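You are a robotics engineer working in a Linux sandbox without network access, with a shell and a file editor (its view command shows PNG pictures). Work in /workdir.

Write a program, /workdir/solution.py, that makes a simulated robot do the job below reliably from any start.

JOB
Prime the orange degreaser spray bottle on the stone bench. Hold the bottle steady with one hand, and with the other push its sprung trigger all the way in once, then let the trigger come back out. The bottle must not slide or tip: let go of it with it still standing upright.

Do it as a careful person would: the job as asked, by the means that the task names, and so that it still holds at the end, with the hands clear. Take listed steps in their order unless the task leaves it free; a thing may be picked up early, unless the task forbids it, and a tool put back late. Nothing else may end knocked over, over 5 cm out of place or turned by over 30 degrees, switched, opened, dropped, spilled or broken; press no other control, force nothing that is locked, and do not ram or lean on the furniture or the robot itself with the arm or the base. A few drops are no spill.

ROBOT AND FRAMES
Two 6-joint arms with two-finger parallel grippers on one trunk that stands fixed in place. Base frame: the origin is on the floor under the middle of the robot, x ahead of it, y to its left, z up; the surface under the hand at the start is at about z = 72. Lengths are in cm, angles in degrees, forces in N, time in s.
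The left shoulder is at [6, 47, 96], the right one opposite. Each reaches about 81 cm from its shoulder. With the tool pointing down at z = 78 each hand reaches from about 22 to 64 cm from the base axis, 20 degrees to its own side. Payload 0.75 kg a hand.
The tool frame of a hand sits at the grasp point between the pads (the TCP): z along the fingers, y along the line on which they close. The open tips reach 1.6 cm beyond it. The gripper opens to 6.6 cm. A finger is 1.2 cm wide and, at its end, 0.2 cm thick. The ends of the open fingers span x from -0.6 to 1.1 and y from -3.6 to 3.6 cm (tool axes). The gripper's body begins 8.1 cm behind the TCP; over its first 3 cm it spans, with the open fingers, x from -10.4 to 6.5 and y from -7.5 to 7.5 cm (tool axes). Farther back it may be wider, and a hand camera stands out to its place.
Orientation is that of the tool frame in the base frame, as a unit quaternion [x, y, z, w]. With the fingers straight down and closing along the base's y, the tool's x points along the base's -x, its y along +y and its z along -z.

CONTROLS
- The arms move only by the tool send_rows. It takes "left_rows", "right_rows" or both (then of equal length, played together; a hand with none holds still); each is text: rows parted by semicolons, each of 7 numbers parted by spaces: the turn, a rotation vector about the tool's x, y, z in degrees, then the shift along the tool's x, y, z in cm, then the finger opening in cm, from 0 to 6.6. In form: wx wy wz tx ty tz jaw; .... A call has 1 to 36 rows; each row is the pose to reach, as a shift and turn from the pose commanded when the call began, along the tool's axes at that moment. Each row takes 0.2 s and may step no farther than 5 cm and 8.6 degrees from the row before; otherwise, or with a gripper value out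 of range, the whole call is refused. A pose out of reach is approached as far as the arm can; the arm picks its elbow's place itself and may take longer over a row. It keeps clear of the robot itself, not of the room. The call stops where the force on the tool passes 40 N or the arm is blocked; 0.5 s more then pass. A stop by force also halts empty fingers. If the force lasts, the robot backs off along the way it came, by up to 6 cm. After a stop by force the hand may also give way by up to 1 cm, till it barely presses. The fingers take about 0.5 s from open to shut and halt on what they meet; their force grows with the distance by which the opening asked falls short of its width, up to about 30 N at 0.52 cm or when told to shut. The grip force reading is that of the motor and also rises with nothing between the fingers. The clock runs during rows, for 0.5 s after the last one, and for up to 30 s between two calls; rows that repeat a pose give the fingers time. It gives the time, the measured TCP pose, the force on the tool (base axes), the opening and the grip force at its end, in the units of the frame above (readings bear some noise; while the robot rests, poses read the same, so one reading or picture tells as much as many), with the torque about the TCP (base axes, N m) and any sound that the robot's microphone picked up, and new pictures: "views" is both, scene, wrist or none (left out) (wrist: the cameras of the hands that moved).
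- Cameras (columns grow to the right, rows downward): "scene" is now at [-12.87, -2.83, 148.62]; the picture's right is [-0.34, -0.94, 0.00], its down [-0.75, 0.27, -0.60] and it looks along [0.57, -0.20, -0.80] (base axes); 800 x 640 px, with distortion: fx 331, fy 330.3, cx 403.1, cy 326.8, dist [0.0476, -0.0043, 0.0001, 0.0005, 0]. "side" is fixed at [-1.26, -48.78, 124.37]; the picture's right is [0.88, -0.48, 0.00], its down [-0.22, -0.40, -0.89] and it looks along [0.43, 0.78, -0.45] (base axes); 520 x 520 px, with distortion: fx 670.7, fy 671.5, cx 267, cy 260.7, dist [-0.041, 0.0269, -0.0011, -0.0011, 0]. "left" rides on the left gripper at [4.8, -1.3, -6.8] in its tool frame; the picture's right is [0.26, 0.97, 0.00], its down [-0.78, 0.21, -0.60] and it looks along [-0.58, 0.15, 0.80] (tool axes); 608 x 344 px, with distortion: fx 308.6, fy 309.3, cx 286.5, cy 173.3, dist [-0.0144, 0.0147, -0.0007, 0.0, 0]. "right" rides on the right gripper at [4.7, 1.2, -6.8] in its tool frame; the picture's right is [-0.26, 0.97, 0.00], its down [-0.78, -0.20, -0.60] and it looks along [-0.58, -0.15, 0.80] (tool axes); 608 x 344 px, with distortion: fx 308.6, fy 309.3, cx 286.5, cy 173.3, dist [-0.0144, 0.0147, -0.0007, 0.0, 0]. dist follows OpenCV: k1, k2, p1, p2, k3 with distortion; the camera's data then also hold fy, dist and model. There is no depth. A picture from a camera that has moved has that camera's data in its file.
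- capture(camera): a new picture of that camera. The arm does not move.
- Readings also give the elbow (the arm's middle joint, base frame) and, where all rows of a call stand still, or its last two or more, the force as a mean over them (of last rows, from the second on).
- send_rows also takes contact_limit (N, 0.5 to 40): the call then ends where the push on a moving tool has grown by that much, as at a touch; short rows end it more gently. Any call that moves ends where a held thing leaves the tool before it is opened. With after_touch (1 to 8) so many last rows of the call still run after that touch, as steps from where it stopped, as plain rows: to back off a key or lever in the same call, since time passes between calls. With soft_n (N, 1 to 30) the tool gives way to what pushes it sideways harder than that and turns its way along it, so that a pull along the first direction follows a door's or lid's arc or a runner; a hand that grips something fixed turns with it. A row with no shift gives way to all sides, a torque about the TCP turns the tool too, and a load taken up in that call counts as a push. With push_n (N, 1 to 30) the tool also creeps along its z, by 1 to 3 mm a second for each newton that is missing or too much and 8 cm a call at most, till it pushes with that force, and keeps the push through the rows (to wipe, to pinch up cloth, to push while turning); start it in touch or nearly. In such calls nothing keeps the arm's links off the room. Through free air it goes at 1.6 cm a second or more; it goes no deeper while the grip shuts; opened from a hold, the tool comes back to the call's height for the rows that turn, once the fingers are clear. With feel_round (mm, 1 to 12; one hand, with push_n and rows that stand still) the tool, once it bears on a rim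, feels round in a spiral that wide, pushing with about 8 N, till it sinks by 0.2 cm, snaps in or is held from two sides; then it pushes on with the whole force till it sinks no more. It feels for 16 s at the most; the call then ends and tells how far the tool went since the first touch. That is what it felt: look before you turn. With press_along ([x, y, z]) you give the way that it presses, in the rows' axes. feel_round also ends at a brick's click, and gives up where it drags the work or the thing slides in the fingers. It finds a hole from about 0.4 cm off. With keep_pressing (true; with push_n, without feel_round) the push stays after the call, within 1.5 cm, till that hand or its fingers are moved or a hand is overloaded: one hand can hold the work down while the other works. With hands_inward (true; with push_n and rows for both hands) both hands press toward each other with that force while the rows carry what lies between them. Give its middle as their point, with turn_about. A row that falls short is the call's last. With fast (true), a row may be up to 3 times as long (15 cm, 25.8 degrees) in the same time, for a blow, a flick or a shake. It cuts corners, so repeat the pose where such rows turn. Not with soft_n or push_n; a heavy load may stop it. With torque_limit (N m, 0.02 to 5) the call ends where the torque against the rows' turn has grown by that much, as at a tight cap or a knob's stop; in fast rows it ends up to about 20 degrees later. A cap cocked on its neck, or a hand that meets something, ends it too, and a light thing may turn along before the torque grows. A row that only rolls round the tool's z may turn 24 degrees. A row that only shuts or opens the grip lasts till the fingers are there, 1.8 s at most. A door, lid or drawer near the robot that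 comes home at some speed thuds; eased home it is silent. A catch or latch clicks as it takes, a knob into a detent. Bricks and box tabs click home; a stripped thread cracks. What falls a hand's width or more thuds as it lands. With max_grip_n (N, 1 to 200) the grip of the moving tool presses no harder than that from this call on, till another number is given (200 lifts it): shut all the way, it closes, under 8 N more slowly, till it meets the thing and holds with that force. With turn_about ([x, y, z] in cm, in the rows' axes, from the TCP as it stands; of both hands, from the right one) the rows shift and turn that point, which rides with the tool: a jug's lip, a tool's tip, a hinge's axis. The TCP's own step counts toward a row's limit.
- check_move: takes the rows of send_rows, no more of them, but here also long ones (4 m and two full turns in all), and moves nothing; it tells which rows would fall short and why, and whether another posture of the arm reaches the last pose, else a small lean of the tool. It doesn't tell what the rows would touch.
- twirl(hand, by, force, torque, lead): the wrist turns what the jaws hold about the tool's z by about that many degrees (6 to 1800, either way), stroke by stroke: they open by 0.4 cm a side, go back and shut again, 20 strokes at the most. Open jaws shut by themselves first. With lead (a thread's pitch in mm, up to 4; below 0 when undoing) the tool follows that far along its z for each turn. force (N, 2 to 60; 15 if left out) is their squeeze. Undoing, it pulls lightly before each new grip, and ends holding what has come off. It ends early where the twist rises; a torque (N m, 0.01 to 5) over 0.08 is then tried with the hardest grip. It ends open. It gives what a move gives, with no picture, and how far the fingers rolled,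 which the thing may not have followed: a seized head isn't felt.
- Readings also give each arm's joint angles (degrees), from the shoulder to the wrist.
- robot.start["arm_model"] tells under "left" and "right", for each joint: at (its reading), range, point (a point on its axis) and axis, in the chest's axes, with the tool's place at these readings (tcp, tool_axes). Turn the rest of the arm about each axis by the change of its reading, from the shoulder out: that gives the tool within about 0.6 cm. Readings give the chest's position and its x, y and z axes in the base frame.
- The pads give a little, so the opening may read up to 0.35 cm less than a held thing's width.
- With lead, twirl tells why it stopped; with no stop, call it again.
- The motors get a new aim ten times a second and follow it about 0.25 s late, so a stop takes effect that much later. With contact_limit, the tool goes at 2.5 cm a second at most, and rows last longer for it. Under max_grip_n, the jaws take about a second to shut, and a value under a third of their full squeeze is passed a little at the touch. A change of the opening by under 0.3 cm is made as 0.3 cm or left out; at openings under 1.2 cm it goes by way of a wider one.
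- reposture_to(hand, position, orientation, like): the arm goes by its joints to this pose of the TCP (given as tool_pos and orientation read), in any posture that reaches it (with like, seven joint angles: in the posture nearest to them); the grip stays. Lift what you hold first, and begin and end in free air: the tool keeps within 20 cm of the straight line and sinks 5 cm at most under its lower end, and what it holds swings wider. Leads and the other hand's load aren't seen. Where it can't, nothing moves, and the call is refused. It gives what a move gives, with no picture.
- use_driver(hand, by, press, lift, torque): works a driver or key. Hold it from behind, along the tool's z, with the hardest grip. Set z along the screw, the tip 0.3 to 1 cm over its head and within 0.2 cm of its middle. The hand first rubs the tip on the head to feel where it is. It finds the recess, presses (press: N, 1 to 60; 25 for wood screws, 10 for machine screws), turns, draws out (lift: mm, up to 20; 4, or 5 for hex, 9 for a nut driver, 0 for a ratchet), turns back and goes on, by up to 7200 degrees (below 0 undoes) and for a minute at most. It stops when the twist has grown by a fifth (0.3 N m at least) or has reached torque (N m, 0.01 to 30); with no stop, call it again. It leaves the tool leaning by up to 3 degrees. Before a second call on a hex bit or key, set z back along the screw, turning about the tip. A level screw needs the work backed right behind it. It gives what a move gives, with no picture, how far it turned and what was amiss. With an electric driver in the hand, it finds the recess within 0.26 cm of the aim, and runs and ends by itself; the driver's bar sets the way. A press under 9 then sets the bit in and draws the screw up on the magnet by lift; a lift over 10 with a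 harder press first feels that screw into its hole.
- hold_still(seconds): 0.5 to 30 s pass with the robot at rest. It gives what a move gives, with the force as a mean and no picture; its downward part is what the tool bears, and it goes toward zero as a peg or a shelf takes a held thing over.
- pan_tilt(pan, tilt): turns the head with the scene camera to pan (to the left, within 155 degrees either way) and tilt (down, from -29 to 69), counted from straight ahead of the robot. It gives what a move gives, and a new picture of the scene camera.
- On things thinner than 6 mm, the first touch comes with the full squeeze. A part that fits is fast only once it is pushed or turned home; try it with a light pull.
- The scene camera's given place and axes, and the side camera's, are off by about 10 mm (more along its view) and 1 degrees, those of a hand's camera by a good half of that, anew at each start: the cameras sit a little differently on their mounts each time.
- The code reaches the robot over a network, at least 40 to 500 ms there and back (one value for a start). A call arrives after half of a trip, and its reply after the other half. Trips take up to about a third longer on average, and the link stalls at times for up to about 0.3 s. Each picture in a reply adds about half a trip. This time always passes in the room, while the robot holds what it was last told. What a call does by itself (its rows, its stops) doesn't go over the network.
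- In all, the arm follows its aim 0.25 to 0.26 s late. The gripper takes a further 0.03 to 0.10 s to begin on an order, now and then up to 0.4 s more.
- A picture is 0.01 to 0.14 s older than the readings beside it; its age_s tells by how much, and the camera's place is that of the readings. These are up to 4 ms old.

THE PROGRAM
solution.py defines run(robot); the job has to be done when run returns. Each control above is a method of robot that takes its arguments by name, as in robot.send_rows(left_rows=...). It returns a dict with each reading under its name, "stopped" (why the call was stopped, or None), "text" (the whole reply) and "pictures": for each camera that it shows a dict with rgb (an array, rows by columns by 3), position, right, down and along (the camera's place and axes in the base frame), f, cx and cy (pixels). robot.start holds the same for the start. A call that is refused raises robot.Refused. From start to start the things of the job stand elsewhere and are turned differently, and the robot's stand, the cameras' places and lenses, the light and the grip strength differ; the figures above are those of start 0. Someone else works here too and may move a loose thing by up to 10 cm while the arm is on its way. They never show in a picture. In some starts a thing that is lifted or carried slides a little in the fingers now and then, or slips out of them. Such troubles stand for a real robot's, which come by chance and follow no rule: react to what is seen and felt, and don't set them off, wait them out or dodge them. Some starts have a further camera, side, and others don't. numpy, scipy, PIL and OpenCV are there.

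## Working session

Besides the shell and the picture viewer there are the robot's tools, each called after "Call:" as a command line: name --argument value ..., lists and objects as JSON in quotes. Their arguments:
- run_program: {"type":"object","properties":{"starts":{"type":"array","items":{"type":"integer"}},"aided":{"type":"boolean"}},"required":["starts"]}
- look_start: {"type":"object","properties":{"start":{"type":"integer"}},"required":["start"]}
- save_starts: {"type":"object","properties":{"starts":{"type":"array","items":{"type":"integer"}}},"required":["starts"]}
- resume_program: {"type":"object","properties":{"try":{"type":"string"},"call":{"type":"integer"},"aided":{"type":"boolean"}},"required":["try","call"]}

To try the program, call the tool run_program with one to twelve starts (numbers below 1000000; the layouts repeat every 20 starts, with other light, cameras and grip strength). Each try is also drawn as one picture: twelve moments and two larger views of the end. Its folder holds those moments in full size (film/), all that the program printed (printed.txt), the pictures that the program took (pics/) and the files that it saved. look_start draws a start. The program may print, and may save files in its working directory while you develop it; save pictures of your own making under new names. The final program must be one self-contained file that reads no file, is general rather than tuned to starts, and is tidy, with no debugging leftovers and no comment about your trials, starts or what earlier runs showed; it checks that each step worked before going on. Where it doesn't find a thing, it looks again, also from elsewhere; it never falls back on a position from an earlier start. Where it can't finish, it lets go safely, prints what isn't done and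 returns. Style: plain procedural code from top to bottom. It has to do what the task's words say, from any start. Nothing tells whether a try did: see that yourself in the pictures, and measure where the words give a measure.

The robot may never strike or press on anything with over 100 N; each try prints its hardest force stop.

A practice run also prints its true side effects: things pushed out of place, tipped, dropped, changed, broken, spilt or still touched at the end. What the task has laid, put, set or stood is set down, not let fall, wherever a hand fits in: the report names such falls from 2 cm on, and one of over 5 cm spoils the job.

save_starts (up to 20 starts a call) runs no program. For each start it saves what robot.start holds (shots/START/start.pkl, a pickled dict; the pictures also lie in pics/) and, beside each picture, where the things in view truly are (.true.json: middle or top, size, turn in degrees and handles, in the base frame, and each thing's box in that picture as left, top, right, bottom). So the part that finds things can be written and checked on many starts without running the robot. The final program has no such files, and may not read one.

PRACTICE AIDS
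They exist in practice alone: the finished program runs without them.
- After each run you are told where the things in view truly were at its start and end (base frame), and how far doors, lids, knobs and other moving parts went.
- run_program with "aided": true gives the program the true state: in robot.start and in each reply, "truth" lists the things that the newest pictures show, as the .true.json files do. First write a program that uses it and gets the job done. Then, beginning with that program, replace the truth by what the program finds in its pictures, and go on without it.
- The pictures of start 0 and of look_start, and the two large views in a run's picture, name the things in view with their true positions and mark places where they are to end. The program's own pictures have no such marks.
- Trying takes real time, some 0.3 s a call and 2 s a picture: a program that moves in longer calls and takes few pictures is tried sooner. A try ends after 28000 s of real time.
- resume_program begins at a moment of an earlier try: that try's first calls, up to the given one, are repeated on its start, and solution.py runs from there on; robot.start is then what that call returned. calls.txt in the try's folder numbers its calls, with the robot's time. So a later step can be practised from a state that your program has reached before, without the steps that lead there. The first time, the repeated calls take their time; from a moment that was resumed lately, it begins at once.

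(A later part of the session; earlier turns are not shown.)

```bash
cd /workdir && ls && ls runs | tail -30 && cat solution.py
```

```text
dev
pics
runs
shots
solution.py
src
start0
tmp
012_start128
012_start176
012_start25005
012_start34
012_start41
012_start57
012_start62
012_start71
012_start730016
012_start83
013_start200
013_start221
013_start242
013_start264
013_start287
013_start309
013_start332
013_start355
013_start378
013_start399
014_start4000
014_start4021
014_start4042
014_start4063
014_start4084
014_start4105
014_start4126
014_start4147
014_start4168
014_start4189
"""Prime a trigger spray bottle: one hand holds its head or neck, a finger of the other pushes the trigger.

Poses are 4x4 matrices in cm. The bottle's frame stands on the bench under the neck, with x toward
the nozzle and z up. The arms are not where their motors say, so each hand keeps its own estimate
of that frame, which its camera renews after every step.
"""
import contextlib
import itertools

import cv2
import numpy as np
from numpy.linalg import inv, norm
from scipy.spatial import ConvexHull
from scipy.spatial.transform import Rotation

HANDS = ("left", "right")
BENCH_Z = 72.0
OPEN = 6.6
PRESS_DOWN = 6.0  # N with which the holding hand keeps the bottle on the bench


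class Trouble(Exception):
    """A step did not work."""


# ---------------------------------------------------------------- geometry

def frame(rotation, position):
    pose = np.eye(4)
    pose[:3, :3], pose[:3, 3] = rotation, position
    return pose


def shift(x, y, z):
    return frame(np.eye(3), [x, y, z])


def spin(vector):
    return cv2.Rodrigues(np.asarray(vector, float))[0]


def spin_vector(rotation):
    return Rotation.from_matrix(rotation).as_rotvec()


def nearest_rotation(matrix):
    u, _, vt = np.linalg.svd(matrix)
    return u @ vt


def carry(pose, points):
    return np.asarray(points, float) @ pose[:3, :3].T + pose[:3, 3]


def nudge(pose, step, centre):
    """The pose shifted by step[:3] and turned by step[3:6] about a centre, all in its own axes."""
    rotation = spin(step[3:6])
    return pose @ frame(rotation, centre - rotation @ centre + step[:3])


def difference(start, end, centre):
    """The step with which nudge leads from start to end."""
    change = inv(start) @ end
    return np.r_[carry(change, centre) - centre, spin_vector(change[:3, :3])]


def between(start, end, share):
    return nudge(start, share * difference(start, end, np.zeros(3)), np.zeros(3))


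def gap(a, b):
    """Distance in cm and angle in degrees between two poses."""
    return norm(a[:3, 3] - b[:3, 3]), np.degrees(norm(spin_vector(a[:3, :3].T @ b[:3, :3])))


# ---------------------------------------------------------------- the bottle's shape

ORANGE, WHITE = 0, 1
# Rings of body, neck and collar: height, half length, half width, squareness.
BODY = [(0, 3.55, 2.05, 2.6), (0.35, 3.92, 2.42, 2.6), (1, 4.02, 2.5, 2.6), (7, 4.03, 2.5, 2.6),
        (8.2, 3.92, 2.42, 2.55), (9.3, 3.55, 2.25, 2.5), (10.5, 2.95, 2.0, 2.4), (12, 2.18, 1.74, 2.3),
        (13.3, 1.55, 1.46, 2.1), (14.3, 1.3, 1.3, 2), (16.4, 1.3, 1.3, 2)]
COLLAR = [(16.3, 1.6, 1.6, 2), (18.09, 1.63, 1.63, 2), (18.27, 0.9, 0.9, 2)]
STEM = [(18.2, 1.06, 1.06, 2), (19.7, 1.06, 1.06, 2)]
# Side outlines (x, z) of the flat parts.
HEAD = np.array([(-1.58, 19.12), (1.22, 19.34), (4.21, 20.26), (4.39, 20.54), (4.38, 22.21), (4.09, 22.5),
                 (-2.1, 22.17), (-2.78, 21.83), (-3.17, 21.32), (-3.93, 18.7), (-3.8, 18.31), (-3.25, 18.06)])
NOZZLE = np.array([(4.2, 20.66), (5.71, 20.66), (5.71, 22.16), (4.2, 22.16)])
TRIGGER = np.array([(2.96, 20.3), (3.91, 20.3), (4.62, 17.53), (3.91, 17.76), (3.83, 15.69), (4.29, 15.64)])
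HEAD_HALF, HEAD_BEVEL, NOZZLE_HALF, TRIGGER_HALF = 1.19, 0.3, 0.78, 0.61
PIVOT = np.array([3.45, 0, 20.3])
TRIGGER_TRAVEL = 20.0
CENTRE = np.array([1.0, 0, 19.0])


def rings(table):
    t = np.arange(32) * np.pi / 16
    c, s = np.cos(t), np.sin(t)
    return np.vstack([np.column_stack([a * np.sign(c) * abs(c) ** (2 / p), b * np.sign(s) * abs(s) ** (2 / p),
                                       np.full(32, z)]) for z, a, b, p in table])


def slab(outline, half):
    return np.vstack([np.insert(outline, 1, y, axis=1) for y in (half, -half)])


def inset(outline, depth):
    edge = np.roll(outline, -1, 0) - outline
    normal = np.column_stack([-edge[:, 1], edge[:, 0]]) / norm(edge, axis=1)[:, None]
    corner = normal + np.roll(normal, 1, 0)
    return outline + depth * corner / norm(corner, axis=1)[:, None]


def solid(points, colour):
    """A convex part: its corners, its colour and its bounding planes."""
    return points, colour, np.unique(ConvexHull(points).equations.round(4), axis=0)


def rigid_parts():
    parts = [solid(rings(table), ORANGE) for table in (BODY[:8], BODY[7:9], BODY[8:10], BODY[9:], COLLAR, STEM)]
    for corners in (list(range(9)), [0, 6, 7, 8, 9, 10, 11]):
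        layers = [slab(inset(HEAD, HEAD_BEVEL * (1 - np.cos(a)))[corners], HEAD_HALF - HEAD_BEVEL * (1 - np.sin(a)))
                  for a in np.radians([10, 45, 80])]
        parts.append(solid(np.vstack(layers), WHITE))
    parts.append(solid(np.vstack([slab(NOZZLE, NOZZLE_HALF - 0.08), slab(inset(NOZZLE, 0.11), NOZZLE_HALF)]), ORANGE))
    return parts


RIGID = rigid_parts()


def trigger_pose(angle):
    return nudge(np.eye(4), np.radians([0, 0, 0, 0, angle, 0]), PIVOT)


def bottle_parts(angle=0.0):
    """The bottle with its trigger, the last two parts, pushed in by an angle."""
    return RIGID + [solid(carry(trigger_pose(angle), slab(piece, TRIGGER_HALF)), ORANGE)
                    for piece in (TRIGGER[:4], TRIGGER[2:])]


# ---------------------------------------------------------------- pictures

def prepare(picture):
    """The picture without distortion, with a map of how orange each pixel is and one of the usable pixels."""
    lens = np.array([[picture["f"], 0, picture["cx"]], [0, picture.get("fy", picture["f"]), picture["cy"]], [0, 0, 1]])
    height, width = picture["rgb"].shape[:2]
    mx, my = cv2.initUndistortRectifyMap(lens, np.array(picture.get("dist", np.zeros(5)), float), None, lens,
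                                         (width, height), cv2.CV_32FC1)
    rgb = cv2.remap(picture["rgb"], mx, my, cv2.INTER_CUBIC, borderMode=cv2.BORDER_REPLICATE)
    rgb = cv2.GaussianBlur(rgb.astype(np.float32), (0, 0), 0.7)
    pixels = rgb[::4, ::4].reshape(-1, 3) + 1
    pixels = pixels[pixels.sum(1) >= 0.8 * np.median(pixels.sum(1))]
    cast = np.clip(3 * np.median(pixels / pixels.sum(1, keepdims=True), axis=0), 0.85, 1.15)
    r, g, b = cv2.split(rgb / cast.astype(np.float32))
    chroma, hue = (r - b) / (np.minimum(r + b, 200) + 30), (g - b) / np.maximum(r - b, 1)
    axes = nearest_rotation(np.column_stack([picture["right"], picture["down"], picture["along"]]))
    return dict(lens=lens, rgb=rgb, camera=frame(axes, picture["position"]),
                orange=np.clip((chroma - 0.09) / 0.16, 0, 1) * np.clip((hue - 0.1) / 0.12, 0, 1),
                usable=((mx > 1) & (mx < width - 2) & (my > 1) & (my < height - 2)).astype(np.uint8))


def project(view, points):
    return points[..., :2] / points[..., 2:] * np.diag(view["lens"])[:2] + view["lens"][:2, 2]


def sample(image, pixels):
    return cv2.remap(image, pixels[..., 0].astype(np.float32), pixels[..., 1].astype(np.float32), cv2.INTER_LINEAR)


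def across(pixels, normals, reach):
    """Lines of half-pixel steps across an edge; they run one pixel beyond the reach."""
    return pixels[:, None] + np.arange(-reach - 1, reach + 1.01, 0.5)[None, :, None] * normals[:, None]


def peaks(score, reach):
    """Offset and height of each line's highest score; the height is 0 where that lies at an end."""
    top = score.argmax(1)
    k, line = np.clip(top, 1, score.shape[1] - 2), np.arange(len(top))
    a, b, c = score[line, k - 1], score[line, k], score[line, k + 1]
    return k / 2 - reach + 0.25 * (a - c) / np.minimum(a - 2 * b + c, -1e-6) * (k == top), b * (k == top)


def slopes(view, pose, points, normals, centre):
    """How far each outline point moves along its normal in the picture as the pose is nudged."""
    seen, focal = carry(pose, points), np.diag(view["lens"])[:2]
    g = np.column_stack([normals * focal / seen[:, 2:], -(normals * focal * seen[:, :2]).sum(1) / seen[:, 2] ** 2])
    g = g @ pose[:3, :3]
    return np.hstack([g, np.cross(points - centre, g)])


def robust_step(slope, offset, weight, reach, away, spread):
    """The step that best explains the edge offsets, for a pose that is already away from its prior."""
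    stiffness, step = 1 / np.square(spread), np.zeros(len(spread))
    for k in range(6):
        w = weight / (1 + ((offset - slope @ step) / max(reach * 0.6 ** (k + 1), 0.7)) ** 2) / 4
        step = np.linalg.solve(slope.T @ (slope * w[:, None]) + np.diag(stiffness),
                               slope.T @ (w * offset) - stiffness * away)
    return step


# ---------------------------------------------------------------- a hand camera's place, from its own fingers

# Outline of the open +y finger as its hand's camera sees it, in the tool frame.
FINGER = np.array([(1.35, 4.816, -1.5), (0.747, 3.507, 1.507), (0.747, 3.305, 1.507),
                   (-0.222, 3.292, 1.487), (-1.671, 3.695, -2.5)])
TIP = np.array([0.26, 0, 1.5])


def finger_outline(view, mount):
    """Points on the edges of the open fingers, their pixels and their outward normals."""
    points, ahead = [], []
    for side, (k, count) in itertools.product((1, -1), ((0, 22), (2, 10), (3, 22))):
        a, b = FINGER[k:k + 2] * [1, side, 1]
        points.append(a + np.linspace(0.1, 0.9, count)[:, None] * (b - a))
        ahead.append(points[-1] + 0.01 * side * (b - a))
    points = np.vstack(points)
    pixels = project(view, carry(mount, points))
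    along = project(view, carry(mount, np.vstack(ahead))) - pixels
    return points, pixels, np.column_stack([-along[:, 1], along[:, 0]]) / norm(along, axis=1)[:, None]


def fit_mount(views, nominal):
    """The tool's pose in its camera's frame, and the share of the fingers' edges that bear it out."""
    points, _, normals = finger_outline(views[0], nominal)
    level = cv2.GaussianBlur(np.mean([np.log(v["rgb"].mean(2) + 20) for v in views], axis=0), (0, 0), 1.5)
    sideways = np.arange(-1.5, 1.51, 0.1)
    grid = np.array(list(itertools.product(sideways, sideways, np.arange(-2.2, 2.21, 0.2))))
    pixels = np.clip(project(views[0], carry(nominal, points) + grid[:, None]), 4, np.array(level.shape[::-1]) - 5)
    contrast = np.clip(sample(level, pixels + 3 * normals) - sample(level, pixels - 3 * normals), -0.2, 0.5)
    mount, centre = shift(*grid[contrast.mean(1).argmax()]) @ nominal, inv(nominal)[:3, 3]
    for reach in (10, 8, 6, 4, 3, 2, 2):
        points, pixels, normals = finger_outline(views[0], mount)
        lines = across(pixels, normals, reach)
        offset, weight = [], []
        for view in views:
            grey = sample(view["rgb"], lines).mean(2)
            at, rise = peaks(grey[:, 4:] - grey[:, :-4], reach)
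            offset.append(at)
            weight.append(np.minimum(rise / 30, 1) * (rise > 8) * sample(view["usable"], lines).all(1))
        slope = np.tile(slopes(views[0], mount, points, normals, centre), (len(views), 1))
        mount = nudge(mount, robust_step(slope, np.hstack(offset), np.hstack(weight), reach,
                                         difference(nominal, mount, centre), [0.7] * 3 + [0.012] * 3), centre)
    return mount, ((np.array(weight) > 0) & (np.abs(offset) < 1)).any(0).mean()


def hide_fingers(view, mount, jaw):
    hidden = np.zeros_like(view["usable"])
    for side in (1, -1):
        corners = project(view, carry(mount, (FINGER - [0, (OPEN - jaw) / 2, 0]) * [1, side, 1]))
        corners[[0, 4]] += 7 * (corners[[0, 4]] - corners[[1, 3]])
        cv2.fillConvexPoly(hidden, np.round(corners).astype(np.int32), 1)
    view["usable"] *= 1 - cv2.dilate(hidden, np.ones((7, 7), np.uint8))


# ---------------------------------------------------------------- the bottle in a picture

def outline(view, parts, pose, spacing):
    """Visible points of the parts' outlines: place, pixel, outward normal, part, and +1, -1 or 0
    for orange inside, orange outside or none."""
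    rows = []
    for k, (corners, colour, _) in enumerate(parts):
        seen = carry(pose, corners)
        if seen[:, 2].min() < 1:
            continue
        pixels = project(view, seen)
        a = cv2.convexHull(pixels.astype(np.float32), returnPoints=False).ravel()
        b = np.roll(a, -1)
        edge = pixels[b] - pixels[a]
        length = norm(edge, axis=1) + 1e-9
        run = np.arange(spacing / 2, length.sum(), spacing)
        j = np.searchsorted(np.cumsum(length), run)
        f = 1 - (np.cumsum(length)[j] - run) / length[j]
        f = (f / (f + (1 - f) * seen[b[j], 2] / seen[a[j], 2]))[:, None]
        rows.append(np.column_stack([corners[a[j]] * (1 - f) + corners[b[j]] * f, edge[j, 1] / length[j],
                                     -edge[j, 0] / length[j], np.full(len(j), k), np.full(len(j), colour)]))
    rows = np.vstack(rows + [np.zeros((0, 7))])
    pixels = project(view, carry(pose, rows[:, :3]))
    spot = np.clip(pixels, 0, np.array(view["usable"].shape[::-1]) - 1).astype(int)
    inside = view["usable"][spot[:, 1], spot[:, 0]] * (abs(spot - pixels).max(1) < 1) > 0
    rows, pixels = rows[inside], pixels[inside]
    # A ray that just misses the part tells whether the point is hidden, and what lies behind it.
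    seen, eye = carry(pose, rows[:, :3]), inv(pose)[:3, 3]
    rays = (seen + np.insert(rows[:, 3:5], 2, 0, axis=1) * 0.7 * seen[:, 2:] / view["lens"][0, 0]) @ pose[:3, :3]
    nearest, behind = np.full(len(rows), np.inf), np.full(len(rows), -1)
    for k, (_, colour, planes) in enumerate(parts):
        rate = rays @ planes[:, :3].T
        depth = -(planes[:, :3] @ eye + planes[:, 3]) / np.where(abs(rate) < 1e-9, 1e-9, rate)
        enter, leave = np.where(rate < 0, depth, -np.inf).max(1), np.where(rate >= 0, depth, np.inf).min(1)
        hit = (enter < leave) & (leave > 0) & (enter < nearest) & (rows[:, 5] != k)
        nearest[hit], behind[hit] = enter[hit], colour
    keep = (nearest > 0.995) & (behind != rows[:, 6])
    sign = np.where(rows[:, 6] == ORANGE, 1, np.where(behind == ORANGE, -1, 0))
    return rows[keep, :3], pixels[keep], rows[keep, 3:5], rows[keep, 5], sign[keep]


def find_edges(view, pixels, normals, sign, reach):
    """Offset of the best edge along each normal, and its weight, which is 0 where there is none."""
    lines, along = across(pixels, normals, reach), normals[:, None, ::-1] * [-1, 1]
    rgb = sum(sample(view["rgb"], lines + k * along) for k in (-1.2, 0, 1.2)) / 3
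    orange, usable = sample(view["orange"], lines), sample(view["usable"], lines)
    strength = np.sqrt(norm(rgb[:, 3:-1] - rgb[:, 1:-3], axis=2) / 12)
    drop = np.sqrt(np.clip((orange[:, :-4] - orange[:, 4:]) * sign[:, None], 0, 1))
    plain = 0.8 * (1 - np.maximum(orange[:, :-4], orange[:, 4:]))
    score = strength * np.where(sign[:, None] != 0, drop, plain) * usable[:, :-4] * usable[:, 4:]
< truncated lines 345-617 >
...pitch, 60, 40) + 0.1 * abs(along), point=TIP)


def neck_grip(heading):
    """A way to grip the round neck from behind and aside, under the head's tail."""
    poses = [frame(hand_axes(heading, 12, True), [0, 0, 15]) @ shift(*[x, 0, 0.9 - z] - TIP)
             for x, z in ((8, 16), (3.5, 10), (0.5, 6.5), (0, 3), (0, 0))]
    return dict(poses=poses, width=2.6, cost=0.5, point=TIP)


def all_grips():
    return ([head_grip(*way) for way in itertools.product((0, 180), (40, 50, 60, 70), (-1.5, 0, 1.5))]
            + [neck_grip(heading) for heading in (-50, -35, 35, 50)])


def trigger_push(side, slant, pitch):
    """A way to bring the tip of an open hand's front finger before the trigger. The hand comes from one
    side, turned toward the front by the slant, so that its other finger clears the neck."""
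    axes = hand_axes(-side * (90 + slant), pitch, True)
    finger = TIP + [0, np.sign(axes[0, 1]) * OPEN / 2, 0]
    ready = frame(axes, [4.9 + slant / 75, side * (slant - 60) / 150, 16.7]) @ shift(*-finger)
    poses = [shift(ahead, 0, 0) @ ready @ shift(x, 0, -z)
             for ahead, x, z in ((0, 5, 15), (0, 2, 8), (0.2, 0.5, 4), (0.1, 0, 1.8), (0, 0, 0))]
    cost = lack(slant, 30, 12) + 0.4 * lack(-slant, -35, -60) + 0.3 * lack(-pitch, -15, -30)
    return dict(poses=poses, width=OPEN, cost=cost, point=finger)


def all_pushes():
    return [trigger_push(*way) for way in itertools.product((1, -1), (12, 20, 30, 40, 50, 60), (10, 20, 30))]


def arm_balls(arm, angles, jaw):
    pose, points, _ = forward(arm, angles)
    balls = np.vstack([BODY_BALLS] + [(FINGER_BALLS + [0, jaw / 2, 0, 0]) * [1, side, 1, 1] for side in (1, -1)])
    forearm = np.insert(np.linspace(points[2], points[4], 7), 3, 3.5, axis=1)
    return np.vstack([np.column_stack([carry(pose, balls[:, :3]), balls[:, 3]]), forearm])


def apart(a, b):
    return (norm(a[:, None, :3] - b[:, :3], axis=2) - a[:, None, 3] - b[:, 3]).min()


def off_room(balls):
    outside = np.maximum(ROOM[:, 0] - balls[:, None, :3], balls[:, None, :3] - ROOM[:, 1]).clip(0)
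    return (norm(outside, axis=2) - balls[:, None, 3]).min()


def false_force(arm, angles):
    """The most that joint friction adds to the force reading in a posture; it grows as the arm stretches."""
    pose, points, axes = forward(arm, angles)
    share = inv(np.hstack([np.cross(axes, pose[:3, 3] - points), axes]))[:3] * FRICTION
    return norm(np.array(list(itertools.product((1, -1), repeat=6))) @ share.T, axis=1).max()


def lack(value, wanted, least):
    """A cost that is 0 from the wanted value up and 1 at the least one that will do."""
    return (max(wanted - value, 0) / (wanted - least)) ** 2


def rate(arm, bottle, way):
    """The way as this arm would take it, with its postures and their cost, or None if it is out of reach."""
    postures = [posture(arm, bottle @ way["poses"][0])]
    for pose in way["poses"][1:]:
        postures.append(None if postures[-1] is None else inverse(arm, bottle @ pose, postures[-1]))
    if postures[-1] is None:
        return None
    balls = [arm_balls(arm, angles, OPEN) for angles in postures[:-1]] + [arm_balls(arm, postures[-1], way["width"])]
    strain = max(lack(np.minimum(angles - arm["limits"][:, 0], arm["limits"][:, 1] - angles).min(), 20, 7)
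                 + lack(angles[4], 35, 15) + lack(-false_force(arm, angles), -18, -26) + lack(off_room(b), 4.5, 2)
                 for angles, b in zip(postures, balls))
    return dict(way, source=way, arm=arm, postures=postures, balls=balls, cost=way["cost"] + strain)


def rate_all(arms, bottle, ways):
    rated = (rate(arm, bottle, way) for arm in arms for way in ways)
    return [way for way in rated if way and way["cost"] < 8]


def best_pair(grips, pushes):
    """Of the rated ways, the best grip by one hand and push by the other that leave room between the arms."""
    least, plan = np.inf, None
    for grip, push in itertools.product(grips, pushes):
        if grip["arm"] is not push["arm"] and grip["cost"] + push["cost"] < least:
            room = min(apart(grip["balls"][-1], balls) for balls in push["balls"])
            cost = grip["cost"] + push["cost"] + lack(room, 3.5, 1.5)
            if room > 0.5 and cost < least:
                least, plan = cost, (grip, push)
    if plan is None:
        raise Trouble("the two hands cannot both reach the bottle")
    return plan


# ---------------------------------------------------------------- looking

def park(bot, arm):
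    """Lift a hand above the bottle's height and take it out to its side."""
    side, rise = 1 if arm["hand"] == "left" else -1, max(101 - arm["aim"][2, 3], 0)
    raised = shift(0, 0.8 * side * rise, rise) @ arm["aim"]
    aside = frame(raised[:3, :3], [28, 40 * side, 108])
    send(bot, arm, straight(arm["aim"], raised, 2) + straight(raised, aside, 3))
    arm["park"] = angles_at(bot, arm, aside)


def calibrate(bot, arm):
    """Find how the hand's camera sits, from its fingers against several backgrounds."""
    views, parked = [prepare(bot["robot"].start["pictures"][arm["hand"]])], arm["aim"]
    for ahead in (0, 6, 12):
        send(bot, arm, straight(arm["aim"], shift(ahead, 0, 0) @ parked, 2))
        views.append(hand_picture(bot, arm))
        mount, share = fit_mount(views, arm["mount"])
        if share > 0.6:
            arm["mount"] = mount
            return
    raise Trouble(f"the {arm['hand']} camera does not show its fingers clearly")


def find_bottle(bot):
    """The standing bottle's pose, looked for in several directions of the head."""
    for pan, tilt in ((0, 58), (25, 55), (-25, 55), (0, 45)):
        bot["now"] = bot["robot"].pan_tilt(pan=pan, tilt=tilt)
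        bottle, share = search_scene(prepare(bot["now"]["pictures"]["scene"]))
        if share > 0.65:
            return bottle
    raise Trouble("no standing bottle is to be seen")


def sight(bot, arm, first=False, trigger=None):
    """Renew the arm's estimate of the bottle's pose; returns the trigger's angle."""
    for _ in range(2):
        view = hand_picture(bot, arm)
        hide_fingers(view, arm["mount"], bot["now"][arm["hand"] + "_gripper_width"])
        to_camera = arm["mount"] @ inv(here(bot, arm))
        fit = track(view, to_camera @ arm["bottle"], first, trigger)
        jump = difference(to_camera @ arm["bottle"], fit["pose"], CENTRE)
        clear = fit["share"] > 0.55 if trigger is None else fit["share"] > 0.5 and fit["trigger_share"] > 0.3
        if clear and norm(jump[:3]) < (7.5 if first else 1.8) and norm(jump[3:]) < np.radians(15):
            arm["bottle"] = inv(to_camera) @ fit["pose"]
            return fit["angle"]
    raise Trouble(f"the {arm['hand']} camera does not show the bottle where it was")


# ---------------------------------------------------------------- coming and going

def come_in(bot, way, bottle, slack):
    """Lead a hand along its way by its camera, till it is at the end within a slack along the tool's axes."""
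    arm = way["arm"]
    arm["bottle"], way["trail"] = bottle, []
    bot["under way"].append(way)
    swing(bot, arm, way["postures"][0])
    sight(bot, arm, first=True)
    for pose, near in zip(way["poses"], (2.5, 0.9, 0.5, 0.3, slack)):
        for steps in itertools.count():
            excess = (abs(difference(arm["bottle"] @ pose, here(bot, arm), way["point"])[:3]) - near).max()
            if excess < (0 if steps < 4 else 0.3):
                break
            if steps == 8:
                raise Trouble(f"the {arm['hand']} hand does not get to its place")
            way["trail"].append(here(bot, arm))
            settle(bot, arm, arm["bottle"] @ pose)
            sight(bot, arm)
    relax(bot, arm)


def go_back(bot, way):
    """Open a hand and take it back the way it came."""
    arm = way["arm"]
    if arm["jaw"] < OPEN:
        with contextlib.suppress(Trouble):
            relax(bot, arm)
        if not any(set_jaw(bot, arm, OPEN) > OPEN - 0.3 for _ in range(3)):
            raise Trouble(f"the {arm['hand']} hand does not open")
    for pose in reversed(way["trail"]):
        if gap(here(bot, arm), pose)[0] > 1:
            with contextlib.suppress(Trouble):
                settle(bot, arm, pose)
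    swing(bot, arm, arm["park"])


def withdraw(bot):
    """Take the hands back, the last one first, and the other even if that one is held up."""
    if bot["under way"]:
        try:
            go_back(bot, bot["under way"].pop())
        finally:
            withdraw(bot)


def take_hold(bot, grip, bottle):
    """Grip the bottle, gently at first, and keep it down; returns where the hand has found it standing."""
    arm = grip["arm"]
    come_in(bot, grip, bottle, [0.3, 0.15, 0.3])
    sight(bot, arm)
    for force in (5, 200):
        if abs(set_jaw(bot, arm, 0, force) - grip["width"]) > 0.4:
            raise Trouble("the fingers have not closed on the bottle as they should")
    angles = angles_at(bot, arm, here(bot, arm))
    send(bot, arm, straight(arm["aim"], aim_to_bear(arm, angles, TIP, [0, 0, -PRESS_DOWN]), 0.4))
    grip["balls"] = [arm_balls(arm, angles, grip["width"])]
    return upright(arm["bottle"])


# ---------------------------------------------------------------- the stroke

def new_stroke(bot, holder, push):
    """The state of the pushing finger's straight way into the trigger, and of the hand that holds against it."""
    pusher, finger = push["arm"], push["point"]
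    angles, inward = angles_at(bot, pusher, here(bot, pusher)), -pusher["bottle"][:3, 0]
    travel = wrist_move(pusher, angles, finger, 2 * inward) - angles
    return dict(holder=holder, rest=here(bot, holder), pusher=pusher, angles=angles, finger=finger,
                start=carry(here(bot, pusher), finger), inward=inward, line=carry(push["poses"][-1], finger),
                lag=np.clip(travel / 0.7, -1, 1) * LAG.mean(0),
                depth=0.0, force=0.0, trim=np.zeros(3), brace=np.zeros(3))


def advance(bot, stroke, step):
    """Move the finger in or out by a step while the holder bears against it. What the finger falls short
    adds to its force in the next step, and what the holder yields adds to its brace."""
    holder, pusher, finger, inward = stroke["holder"], stroke["pusher"], stroke["finger"], stroke["inward"]
    goal = stroke["depth"] + step
    push = aim_to_bear(pusher, wrist_move(pusher, stroke["angles"], finger, goal * inward + stroke["trim"]),
                       finger, stroke["force"] * (inward + [0, 0, 0.2]), np.sign(step) * stroke["lag"])
    hold = aim_to_bear(holder, angles_at(bot, holder, stroke["rest"]),
                       TIP, stroke["brace"] - stroke["force"] * (0.7 * inward + [0, 0, 0.25]) - [0, 0, PRESS_DOWN])
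    play(bot, {arm["hand"]: [between(arm["aim"], aim, 0.5), aim, aim] for arm, aim in ((pusher, push), (holder, hold))})
    stroke["depth"] = (carry(here(bot, pusher), finger) - stroke["start"]) @ inward
    stroke["force"] = max(stroke["force"] + 7 * (goal - stroke["depth"]), 0)
    stroke["brace"] += 4 * (carry(stroke["rest"], TIP) - carry(here(bot, holder), TIP)) * [1, 1, 0]


def push_in(bot, stroke):
    """Push step by step till the trigger is seen to stay at its stop, or more force takes it no nearer to that."""
    pusher, stood = stroke["pusher"], stroke["pusher"]["bottle"]
    angle, moved_to, moved_with, seen_at_stop = 0.0, 0.0, 0.0, 0
    while stroke["depth"] < 3.8 and stroke["force"] < 22:
        advance(bot, stroke, 0.25 if angle < 16 else 0.15)
        angle = sight(bot, pusher, trigger=angle)
        bot["pushed in"] |= angle > TRIGGER_TRAVEL - 3.5
        seen_at_stop += angle > TRIGGER_TRAVEL - 0.4
        if angle > moved_to + 0.7:
            moved_to, moved_with = angle, stroke["force"]
        if seen_at_stop == 3 or (angle > TRIGGER_TRAVEL - 2.5 and stroke["force"] > moved_with + 3):
            return
        yielded = difference(stood, pusher["bottle"], CENTRE)
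        astray = (carry(inv(pusher["bottle"]) @ here(bot, pusher), stroke["finger"]) - stroke["line"])[1:]
        if norm(yielded[:3]) > 1 or norm(yielded[3:]) > np.radians(4):
            raise Trouble("the bottle gives way to the push")
        if abs(astray).max() > 1.1:
            raise Trouble("the finger is sliding off the trigger")
        stroke["trim"] -= 0.6 * pusher["bottle"][:3, 1:3] @ (astray - astray.clip([-0.12, -0.5], [0.12, 0.1]))
    raise Trouble("the trigger does not go all the way in")


def let_out(bot, stroke):
    """Draw the finger back off the trigger, while both hands ease off."""
    for _ in range(14):
        for effort in ("force", "brace", "trim"):
            stroke[effort] *= 0.65
        with contextlib.suppress(Trouble):
            advance(bot, stroke, -0.35)
        if stroke["depth"] < -0.1:
            return


def work_trigger(bot, holder, push, bottle):
    """Bring the finger before the trigger, push it in, and see it come back out."""
    come_in(bot, push, bottle, 0.2)
    stroke = new_stroke(bot, holder, push)
    try:
        push_in(bot, stroke)
        bot["to do"].remove("push the trigger all the way in")
    finally:
        let_out(bot, stroke)
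    if sight(bot, push["arm"], trigger=2) > 2.5:
        raise Trouble("the trigger stays in")
    bot["to do"].remove("see it come back out")


# ---------------------------------------------------------------- the job

def prime(bot):
    """Hold, push and let go; returns where the bottle was found. After a hitch the hands back off and it begins
    anew, by another way if there is a good one, unless the trigger has already been in."""
    arms, grips, pushes = [bot[hand] for hand in HANDS], all_grips(), all_pushes()
    for arm in arms:
        park(bot, arm)
        calibrate(bot, arm)
    for tries_left in range(4, -1, -1):
        bottle = find_bottle(bot)
        try:
            grip, _ = best_pair(rate_all(arms, bottle, grips), rate_all(arms, bottle, pushes))
            held = take_hold(bot, grip, bottle)
            _, push = best_pair([grip], rate_all(arms, held, pushes))
            work_trigger(bot, grip["arm"], push, held)
            return bottle
        except Trouble as trouble:
            if not tries_left or bot["pushed in"]:
                raise
            print(f"Beginning anew, as {trouble}.")
            if bot["under way"]:
                bot["under way"][-1]["source"]["cost"] += 0.3
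        finally:
            withdraw(bot)


def run(robot):
    bot = {hand: new_arm(robot.start, hand) for hand in HANDS}
    bot.update({"robot": robot, "now": robot.start, "under way": [], "pushed in": False,
                "to do": ["push the trigger all the way in", "see it come back out", "see the bottle standing free"]})
    try:
        moved, _ = gap(prime(bot), find_bottle(bot))
        print(f"Primed. The bottle stands upright, {moved:.1f} cm from where it was found.")
    except (Trouble, robot.Refused) as trouble:
        print(f"Stopped, as {trouble}. Not done: {'; '.join(bot['to do'])}.")
```

```bash
cd /workdir && sed -n 340,620p solution.py
```

```text
            if seen[:, 2].min() > 1:
                hull = cv2.convexHull(np.round(8 * (project(view, seen) / 2 + pad)).astype(np.int32))
                cv2.fillConvexPoly(mask, hull, int(colour == ORANGE), shift=3)
        _, top, _, at = cv2.minMaxLoc(cv2.matchTemplate(cover, mask.astype(np.float32), cv2.TM_CCORR))
        if top > best and mask.any():
            middle = np.argwhere(mask).mean(0)[::-1] - pad
            a, b = [inv(view["lens"]) @ np.r_[2 * p, 1] for p in (middle, middle + at - pad)]
            best, found = top, frame(spin(np.cross(a / norm(a), b / norm(b))), [0, 0, 0]) @ moved
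    return found


def track(view, expected, first=False, trigger=None):
    """The best fit in a hand camera's picture: searched widely at a first look and nearby after it. The trigger
    is taken to be out, unless its last angle is given."""
    if first:
        expected = match_orange(view, expected, 140, (0.75, 0.87, 1, 1.13, 1.27))
        spread, angles = [2, 2, 2, 0.06, 0.06, 0.08, 0.01], [0]
    elif trigger is None:
        spread, angles = [0.5] * 3 + [0.015] * 3 + [0.01], [0]
    else:
        spread, angles = [0.3] * 3 + [0.008] * 3 + [10], trigger + np.array([-4, 0, 4, 8])
    return max((fit_outline(view, expected, angle, spread, reaches) for angle in angles
                for reaches in ((24, 18, 12, 8, 6, 4, 3, 2, 2), (10, 8, 6, 4, 3, 2, 2))), key=lambda fit: fit["share"])


def standing(x, y, yaw):
    return frame(spin([0, 0, np.radians(yaw)]), [x, y, BENCH_Z])


def upright(pose):
    """The bottle standing on the bench with its neck and heading as in the given pose."""
    x, y, _ = carry(pose, [0, 0, 16])
    return standing(x, y, np.degrees(np.arctan2(pose[1, 0], pose[0, 0])))


def search_scene(view):
    """The standing bottle's pose in the base frame from a head picture, and the share of its outline that is found."""
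    best = None, 0.0
    _, _, stats, middles = cv2.connectedComponentsWithStats(
        cv2.morphologyEx((view["orange"] > 0.6).astype(np.uint8), cv2.MORPH_CLOSE, np.ones((3, 3), np.uint8)))
    eye, blobs = view["camera"][:3, 3], []
    for area, middle in zip(stats[1:, cv2.CC_STAT_AREA], middles[1:]):
        ray = view["camera"][:3, :3] @ inv(view["lens"]) @ np.r_[middle, 1]
        x, y, _ = eye + ray * (BENCH_Z + 7 - eye[2]) / min(ray[2], -1e-3)
        if area > 80 and 15 < x < 70 and abs(y) < 45:
            blobs.append((area, x, y))
    for (_, x, y), yaw in itertools.product(sorted(blobs)[-2:], range(0, 360, 20)):
        pose = match_orange(view, inv(view["camera"]) @ standing(x, y, yaw), 20, [1])
        fit = fit_outline(view, pose, 0, [2, 2, 1, 0.015, 0.015, 0.2, 0.01], (5, 4, 3, 2, 2, 2), 2.0)
        if fit["share"] > best[1]:
            best = upright(view["camera"] @ fit["pose"]), fit["share"]
    return best


# ---------------------------------------------------------------- the arms

JOINTS = [0, 1, 3, 4, 5, 6]
# Degrees by which friction leaves each joint short of its aim, going down and going up.
LAG = np.array([[0.18, 1.0, 0.65, 0.45, 0.36, 0.25], [0.18, 0.87, 0.42, 0.39, 0.36, 0.3]])
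STIFFNESS = np.array([220, 290, 280, 80, 120, 40])  # N cm for each degree
EASE = np.array([1, 0.01, 0.01, 1, 1, 3])  # how readily each joint is used for a short push
NEAR_ENOUGH = np.array([0.07, 0.08, 0.1, 0.25, 0.18, 0.4])


def tool_pose(reply, hand):
    return frame(Rotation.from_quat(reply[hand + "_orientation"]).as_matrix(), reply[hand + "_tool_pos"])


def new_arm(start, hand):
    """What is known of an arm: its kinematics, its last command and its camera's place."""
    model, chest = start["arm_model"][hand], frame(np.array(start["chest axes"]).T, start["chest position"])
    axes = np.array(model["axis"])[JOINTS] @ chest[:3, :3].T
    arm = dict(hand=hand, zero=np.array(model["at"])[JOINTS], limits=np.array(model["range"])[JOINTS],
               points=carry(chest, np.array(model["point"])[JOINTS]), axes=axes / norm(axes, axis=1)[:, None],
               tool=chest @ frame(nearest_rotation(np.array(model["tool_axes"]).T), model["tcp"]),
               aim=tool_pose(start, hand), jaw=OPEN)
    arm["mount"] = inv(prepare(start["pictures"][hand])["camera"]) @ arm["aim"]
    return arm


def forward(arm, angles):
    """The tool's pose, and a point and the axis of each joint."""
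    pose, points, axes = np.eye(4), [], []
    for point, axis, angle in zip(arm["points"], arm["axes"], np.radians(angles - arm["zero"])):
        points.append(carry(pose, point))
        axes.append(pose[:3, :3] @ axis)
        pose = nudge(pose, np.r_[0, 0, 0, axis * angle], point)
    return pose @ arm["tool"], np.array(points), np.array(axes)


def inverse(arm, goal, guess):
    """Joint angles near the guess that put the tool at the goal, or None."""
    angles = np.array(guess, float)
    for _ in range(40):
        pose, points, axes = forward(arm, angles)
        miss = np.r_[goal[:3, 3] - pose[:3, 3], 20 * cv2.Rodrigues(goal[:3, :3] @ pose[:3, :3].T)[0].ravel()]
        if abs(miss).max() < 0.003:
            return angles
        slope = np.vstack([np.cross(axes, pose[:3, 3] - points).T, 20 * axes.T])
        step = np.degrees(np.linalg.solve(slope.T @ slope + 0.3 * np.eye(6), slope.T @ miss))
        angles += step * min(1, 25 / abs(step).max())
    return None


def posture(arm, goal):
    """Joint angles for a pose, with the elbow up and the wrist bent forward, or None."""
    wrist = carry(goal, carry(inv(arm["tool"]), arm["points"][4]))
    if norm(wrist - arm["points"][1]) > 60:
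        return None
    for roll in (0, 90, -90):
        angles = inverse(arm, goal, [arm["zero"][0], 0, 80, roll, 50, 0])
        if angles is not None:
            if np.sin(np.radians(angles[4])) < 0:
                angles[3:] = angles[3] + 180, -angles[4], angles[5] + 180
            angles = (angles + 180) % 360 - 180
            if (angles > arm["limits"][:, 0]).all() and (angles < arm["limits"][:, 1]).all():
                return angles
    return None


def wrist_move(arm, angles, point, move):
    """Joint angles that move a point of the tool a short way, without rolling it. The fingers may swing a little,
    which spares the shoulder and the elbow: their friction makes a move jerky and reads as a great force."""
    goal = carry(forward(arm, angles)[0], point) + move
    for _ in range(4):
        pose, points, axes = forward(arm, angles)
        slope = np.column_stack([np.cross(axes, carry(pose, point) - points), axes @ pose[:3, 2]])
        eased = EASE[:, None] * slope
        angles = angles + np.degrees(eased @ np.linalg.solve(slope.T @ eased, np.r_[goal - carry(pose, point), 0]))
    return angles


def angles_at(bot, arm, pose):
    angles = inverse(arm, pose, np.array(bot["now"][arm["hand"] + "_joint angles"])[JOINTS])
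    if angles is None:
        raise Trouble(f"the {arm['hand']} arm cannot reach where it has to go")
    return angles


def here(bot, arm):
    return tool_pose(bot["now"], arm["hand"])


def play(bot, paths, views="none", **options):
    """Move the hands named in paths through their poses, together, in one call."""
    for hand, poses in paths.items():
        steps = [difference(bot[hand]["aim"], pose, np.zeros(3)) for pose in poses]
        options[hand + "_rows"] = "; ".join(
            " ".join(f"{x:.3f}" for x in (*np.degrees(step[3:]), *step[:3], bot[hand]["jaw"])) for step in steps)
    try:
        reply = bot["now"] = bot["robot"].send_rows(views=views, **options)
    except bot["robot"].Refused as refusal:
        raise Trouble(f"a move was refused: {refusal}") from refusal
    hitch = reply["stopped"] or ("out of reach" if "out of reach" in reply["text"] else None)
    for hand, poses in paths.items():
        bot[hand]["aim"] = tool_pose(reply, hand) if hitch else poses[-1]
    if hitch:
        raise Trouble(f"a move of the {' and '.join(paths)} hand fell short: {hitch}")


def send(bot, arm, poses, **options):
    for first in range(0, len(poses), 36):
        play(bot, {arm["hand"]: poses[first:first + 36]}, **options)


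def straight(start, goal, stride):
    distance, angle = gap(start, goal)
    count = int(max(distance / stride, angle / min(3 * stride, 7))) + 1
    return [between(start, goal, k / count) for k in range(1, count + 1)]


def swing(bot, arm, goal):
    """Move by the joints to the given angles."""
    start = angles_at(bot, arm, arm["aim"])
    for count in itertools.count(int(abs(goal - start).max() / 9) + 1):
        poses = [forward(arm, angles)[0] for angles in np.linspace(start, goal, count + 1)]
        if (np.max([gap(a, b) for a, b in zip(poses, poses[1:])], axis=0) < (3.0, 7.5)).all():
            return send(bot, arm, poses[1:])


def aim_for(bot, arm, goal):
    """The command that brings the tool's reading to the goal: beyond it by what each joint lags."""
    want, now, aim = (angles_at(bot, arm, pose) for pose in (goal, here(bot, arm), arm["aim"]))
    way = np.sign(want - now) * (abs(want - now) > NEAR_ENOUGH)
    lead = np.clip((aim - now) * way, 0.7 * np.where(way < 0, LAG[0], LAG[1]), 2.5)
    return forward(arm, np.where(way != 0, want + way * lead, aim))[0]


def aim_to_bear(arm, angles, point, force, lag=0):
    """The command with which the soft arm, standing at these angles, bears with a force on a point of its tool."""
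    pose, points, axes = forward(arm, angles)
    return forward(arm, angles + lag + np.cross(axes, carry(pose, point) - points) @ force / STIFFNESS)[0]


def settle(bot, arm, goal, stride=1.0):
    send(bot, arm, straight(arm["aim"], aim_for(bot, arm, goal), stride))


def relax(bot, arm):
    """Aim at where the tool is, so that it does not creep on."""
    send(bot, arm, straight(arm["aim"], here(bot, arm), 2.0))


def set_jaw(bot, arm, opening, force=200):
    arm["jaw"] = opening
    send(bot, arm, [arm["aim"]] * 8, max_grip_n=force)
    return bot["now"][arm["hand"] + "_gripper_width"]


def hand_picture(bot, arm):
    send(bot, arm, [arm["aim"]], views="wrist")
    return prepare(bot["now"]["pictures"][arm["hand"]])


# ---------------------------------------------------------------- where the hands go

# Balls (x, y, z, radius) that wrap a gripper's body in its tool frame, and a finger whose pad is at y = 0.
BODY_BALLS = np.array([(0, 5, -9.5, 2.8), (0, -5, -9.5, 2.8), (0, 0, -10, 3.5), (0, 0, -14, 3.5),
                       (5, 0, -8.5, 2.8), (-7.5, 0, -9.5, 3.3)])
FINGER_BALLS = np.array([(0.2, 0.2, 0.9, 0.6), (0.1, 0.6, -1.2, 1.3), (0, 1, -4.5, 2)])
# Boxes (lowest and highest corner) to keep off: the robot's table, the bench with its tools, the engine behind it.
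ROOM = np.array([[(-50, -80, 0), (17.5, 80, 83.5)], [(0, -100, 0), (100, 100, 75)], [(70, -100, 0), (130, 100, 108)]])
FRICTION = np.array([40, 270, 150, 30, 45, 10])  # N cm in each joint


def hand_axes(heading, pitch, camera_up):
    """Tool axes for fingers that point along a heading and down by a pitch, with level jaws."""
    heading, pitch = np.radians([heading, pitch])
    z = np.array([np.cos(heading) * np.cos(pitch), np.sin(heading) * np.cos(pitch), -np.sin(pitch)])
    y = np.array([np.sin(heading), -np.cos(heading), 0]) * (1 if camera_up else -1)
    return np.column_stack([np.cross(y, z), y, z])


def head_grip(heading, pitch, along):
    """A way to grip the flat sides of the head, from behind or from the front: the hand's poses in the
    bottle's frame from its first look on, the width that it will hold, and a cost."""
    poses = [frame(hand_axes(heading, pitch + steeper, False), [along, 0, 20]) @ shift(*[x, 0, -z] - TIP)
             for steeper, x, z in ((8, 8, 14), (2, 4, 9.5), (0, 1.5, 6), (0, 0.3, 3), (0, 0, 0))]
    return dict(poses=poses, width=2 * HEAD_HALF, cost=0.3 * lack(pitch, 60, 40) + 0.1 * abs(along), point=TIP)


def neck_grip(heading):
    """A way to grip the round neck from behind and aside, under the head's tail."""
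    poses = [frame(hand_axes(heading, 12, True), [0, 0, 15]) @ shift(*[x, 0, 0.9 - z] - TIP)
             for x, z in ((8, 16), (3.5, 10), (0.5, 6.5), (0, 3), (0, 0))]
    return dict(poses=poses, width=2.6, cost=0.5, point=TIP)


def all_grips():
    return ([head_grip(*way) for way in itertools.product((0, 180), (40, 50, 60, 70), (-1.5, 0, 1.5))]
            + [neck_grip(heading) for heading in (-50, -35, 35, 50)])


def trigger_push(side, slant, pitch):
    """A way to bring the tip of an open hand's front finger before the trigger. The hand comes from one
    side, turned toward the front by the slant, so that its other finger clears the neck."""
    axes = hand_axes(-side * (90 + slant), pitch, True)
    finger = TIP + [0, np.sign(axes[0, 1]) * OPEN / 2, 0]
    ready = frame(axes, [4.9 + slant / 75, side * (slant - 60) / 150, 16.7]) @ shift(*-finger)
    poses = [shift(ahead, 0, 0) @ ready @ shift(x, 0, -z)
             for ahead, x, z in ((0, 5, 15), (0, 2, 8), (0.2, 0.5, 4), (0.1, 0, 1.8), (0, 0, 0))]
    cost = lack(slant, 30, 12) + 0.4 * lack(-slant, -35, -60) + 0.3 * lack(-pitch, -15, -30)
    return dict(poses=poses, width=OPEN, cost=cost, point=finger)


def all_pushes():
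    return [trigger_push(*way) for way in itertools.product((1, -1), (12, 20, 30, 40, 50, 60), (10, 20, 30))]


def arm_balls(arm, angles, jaw):
    pose, points, _ = forward(arm, angles)
    balls = np.vstack([BODY_BALLS] + [(FINGER_BALLS + [0, jaw / 2, 0, 0]) * [1, side, 1, 1] for side in (1, -1)])
    forearm = np.insert(np.linspace(points[2], points[4], 7), 3, 3.5, axis=1)
    return np.vstack([np.column_stack([carry(pose, balls[:, :3]), balls[:, 3]]), forearm])


def apart(a, b):
    return (norm(a[:, None, :3] - b[:, :3], axis=2) - a[:, None, 3] - b[:, 3]).min()


def off_room(balls):
```

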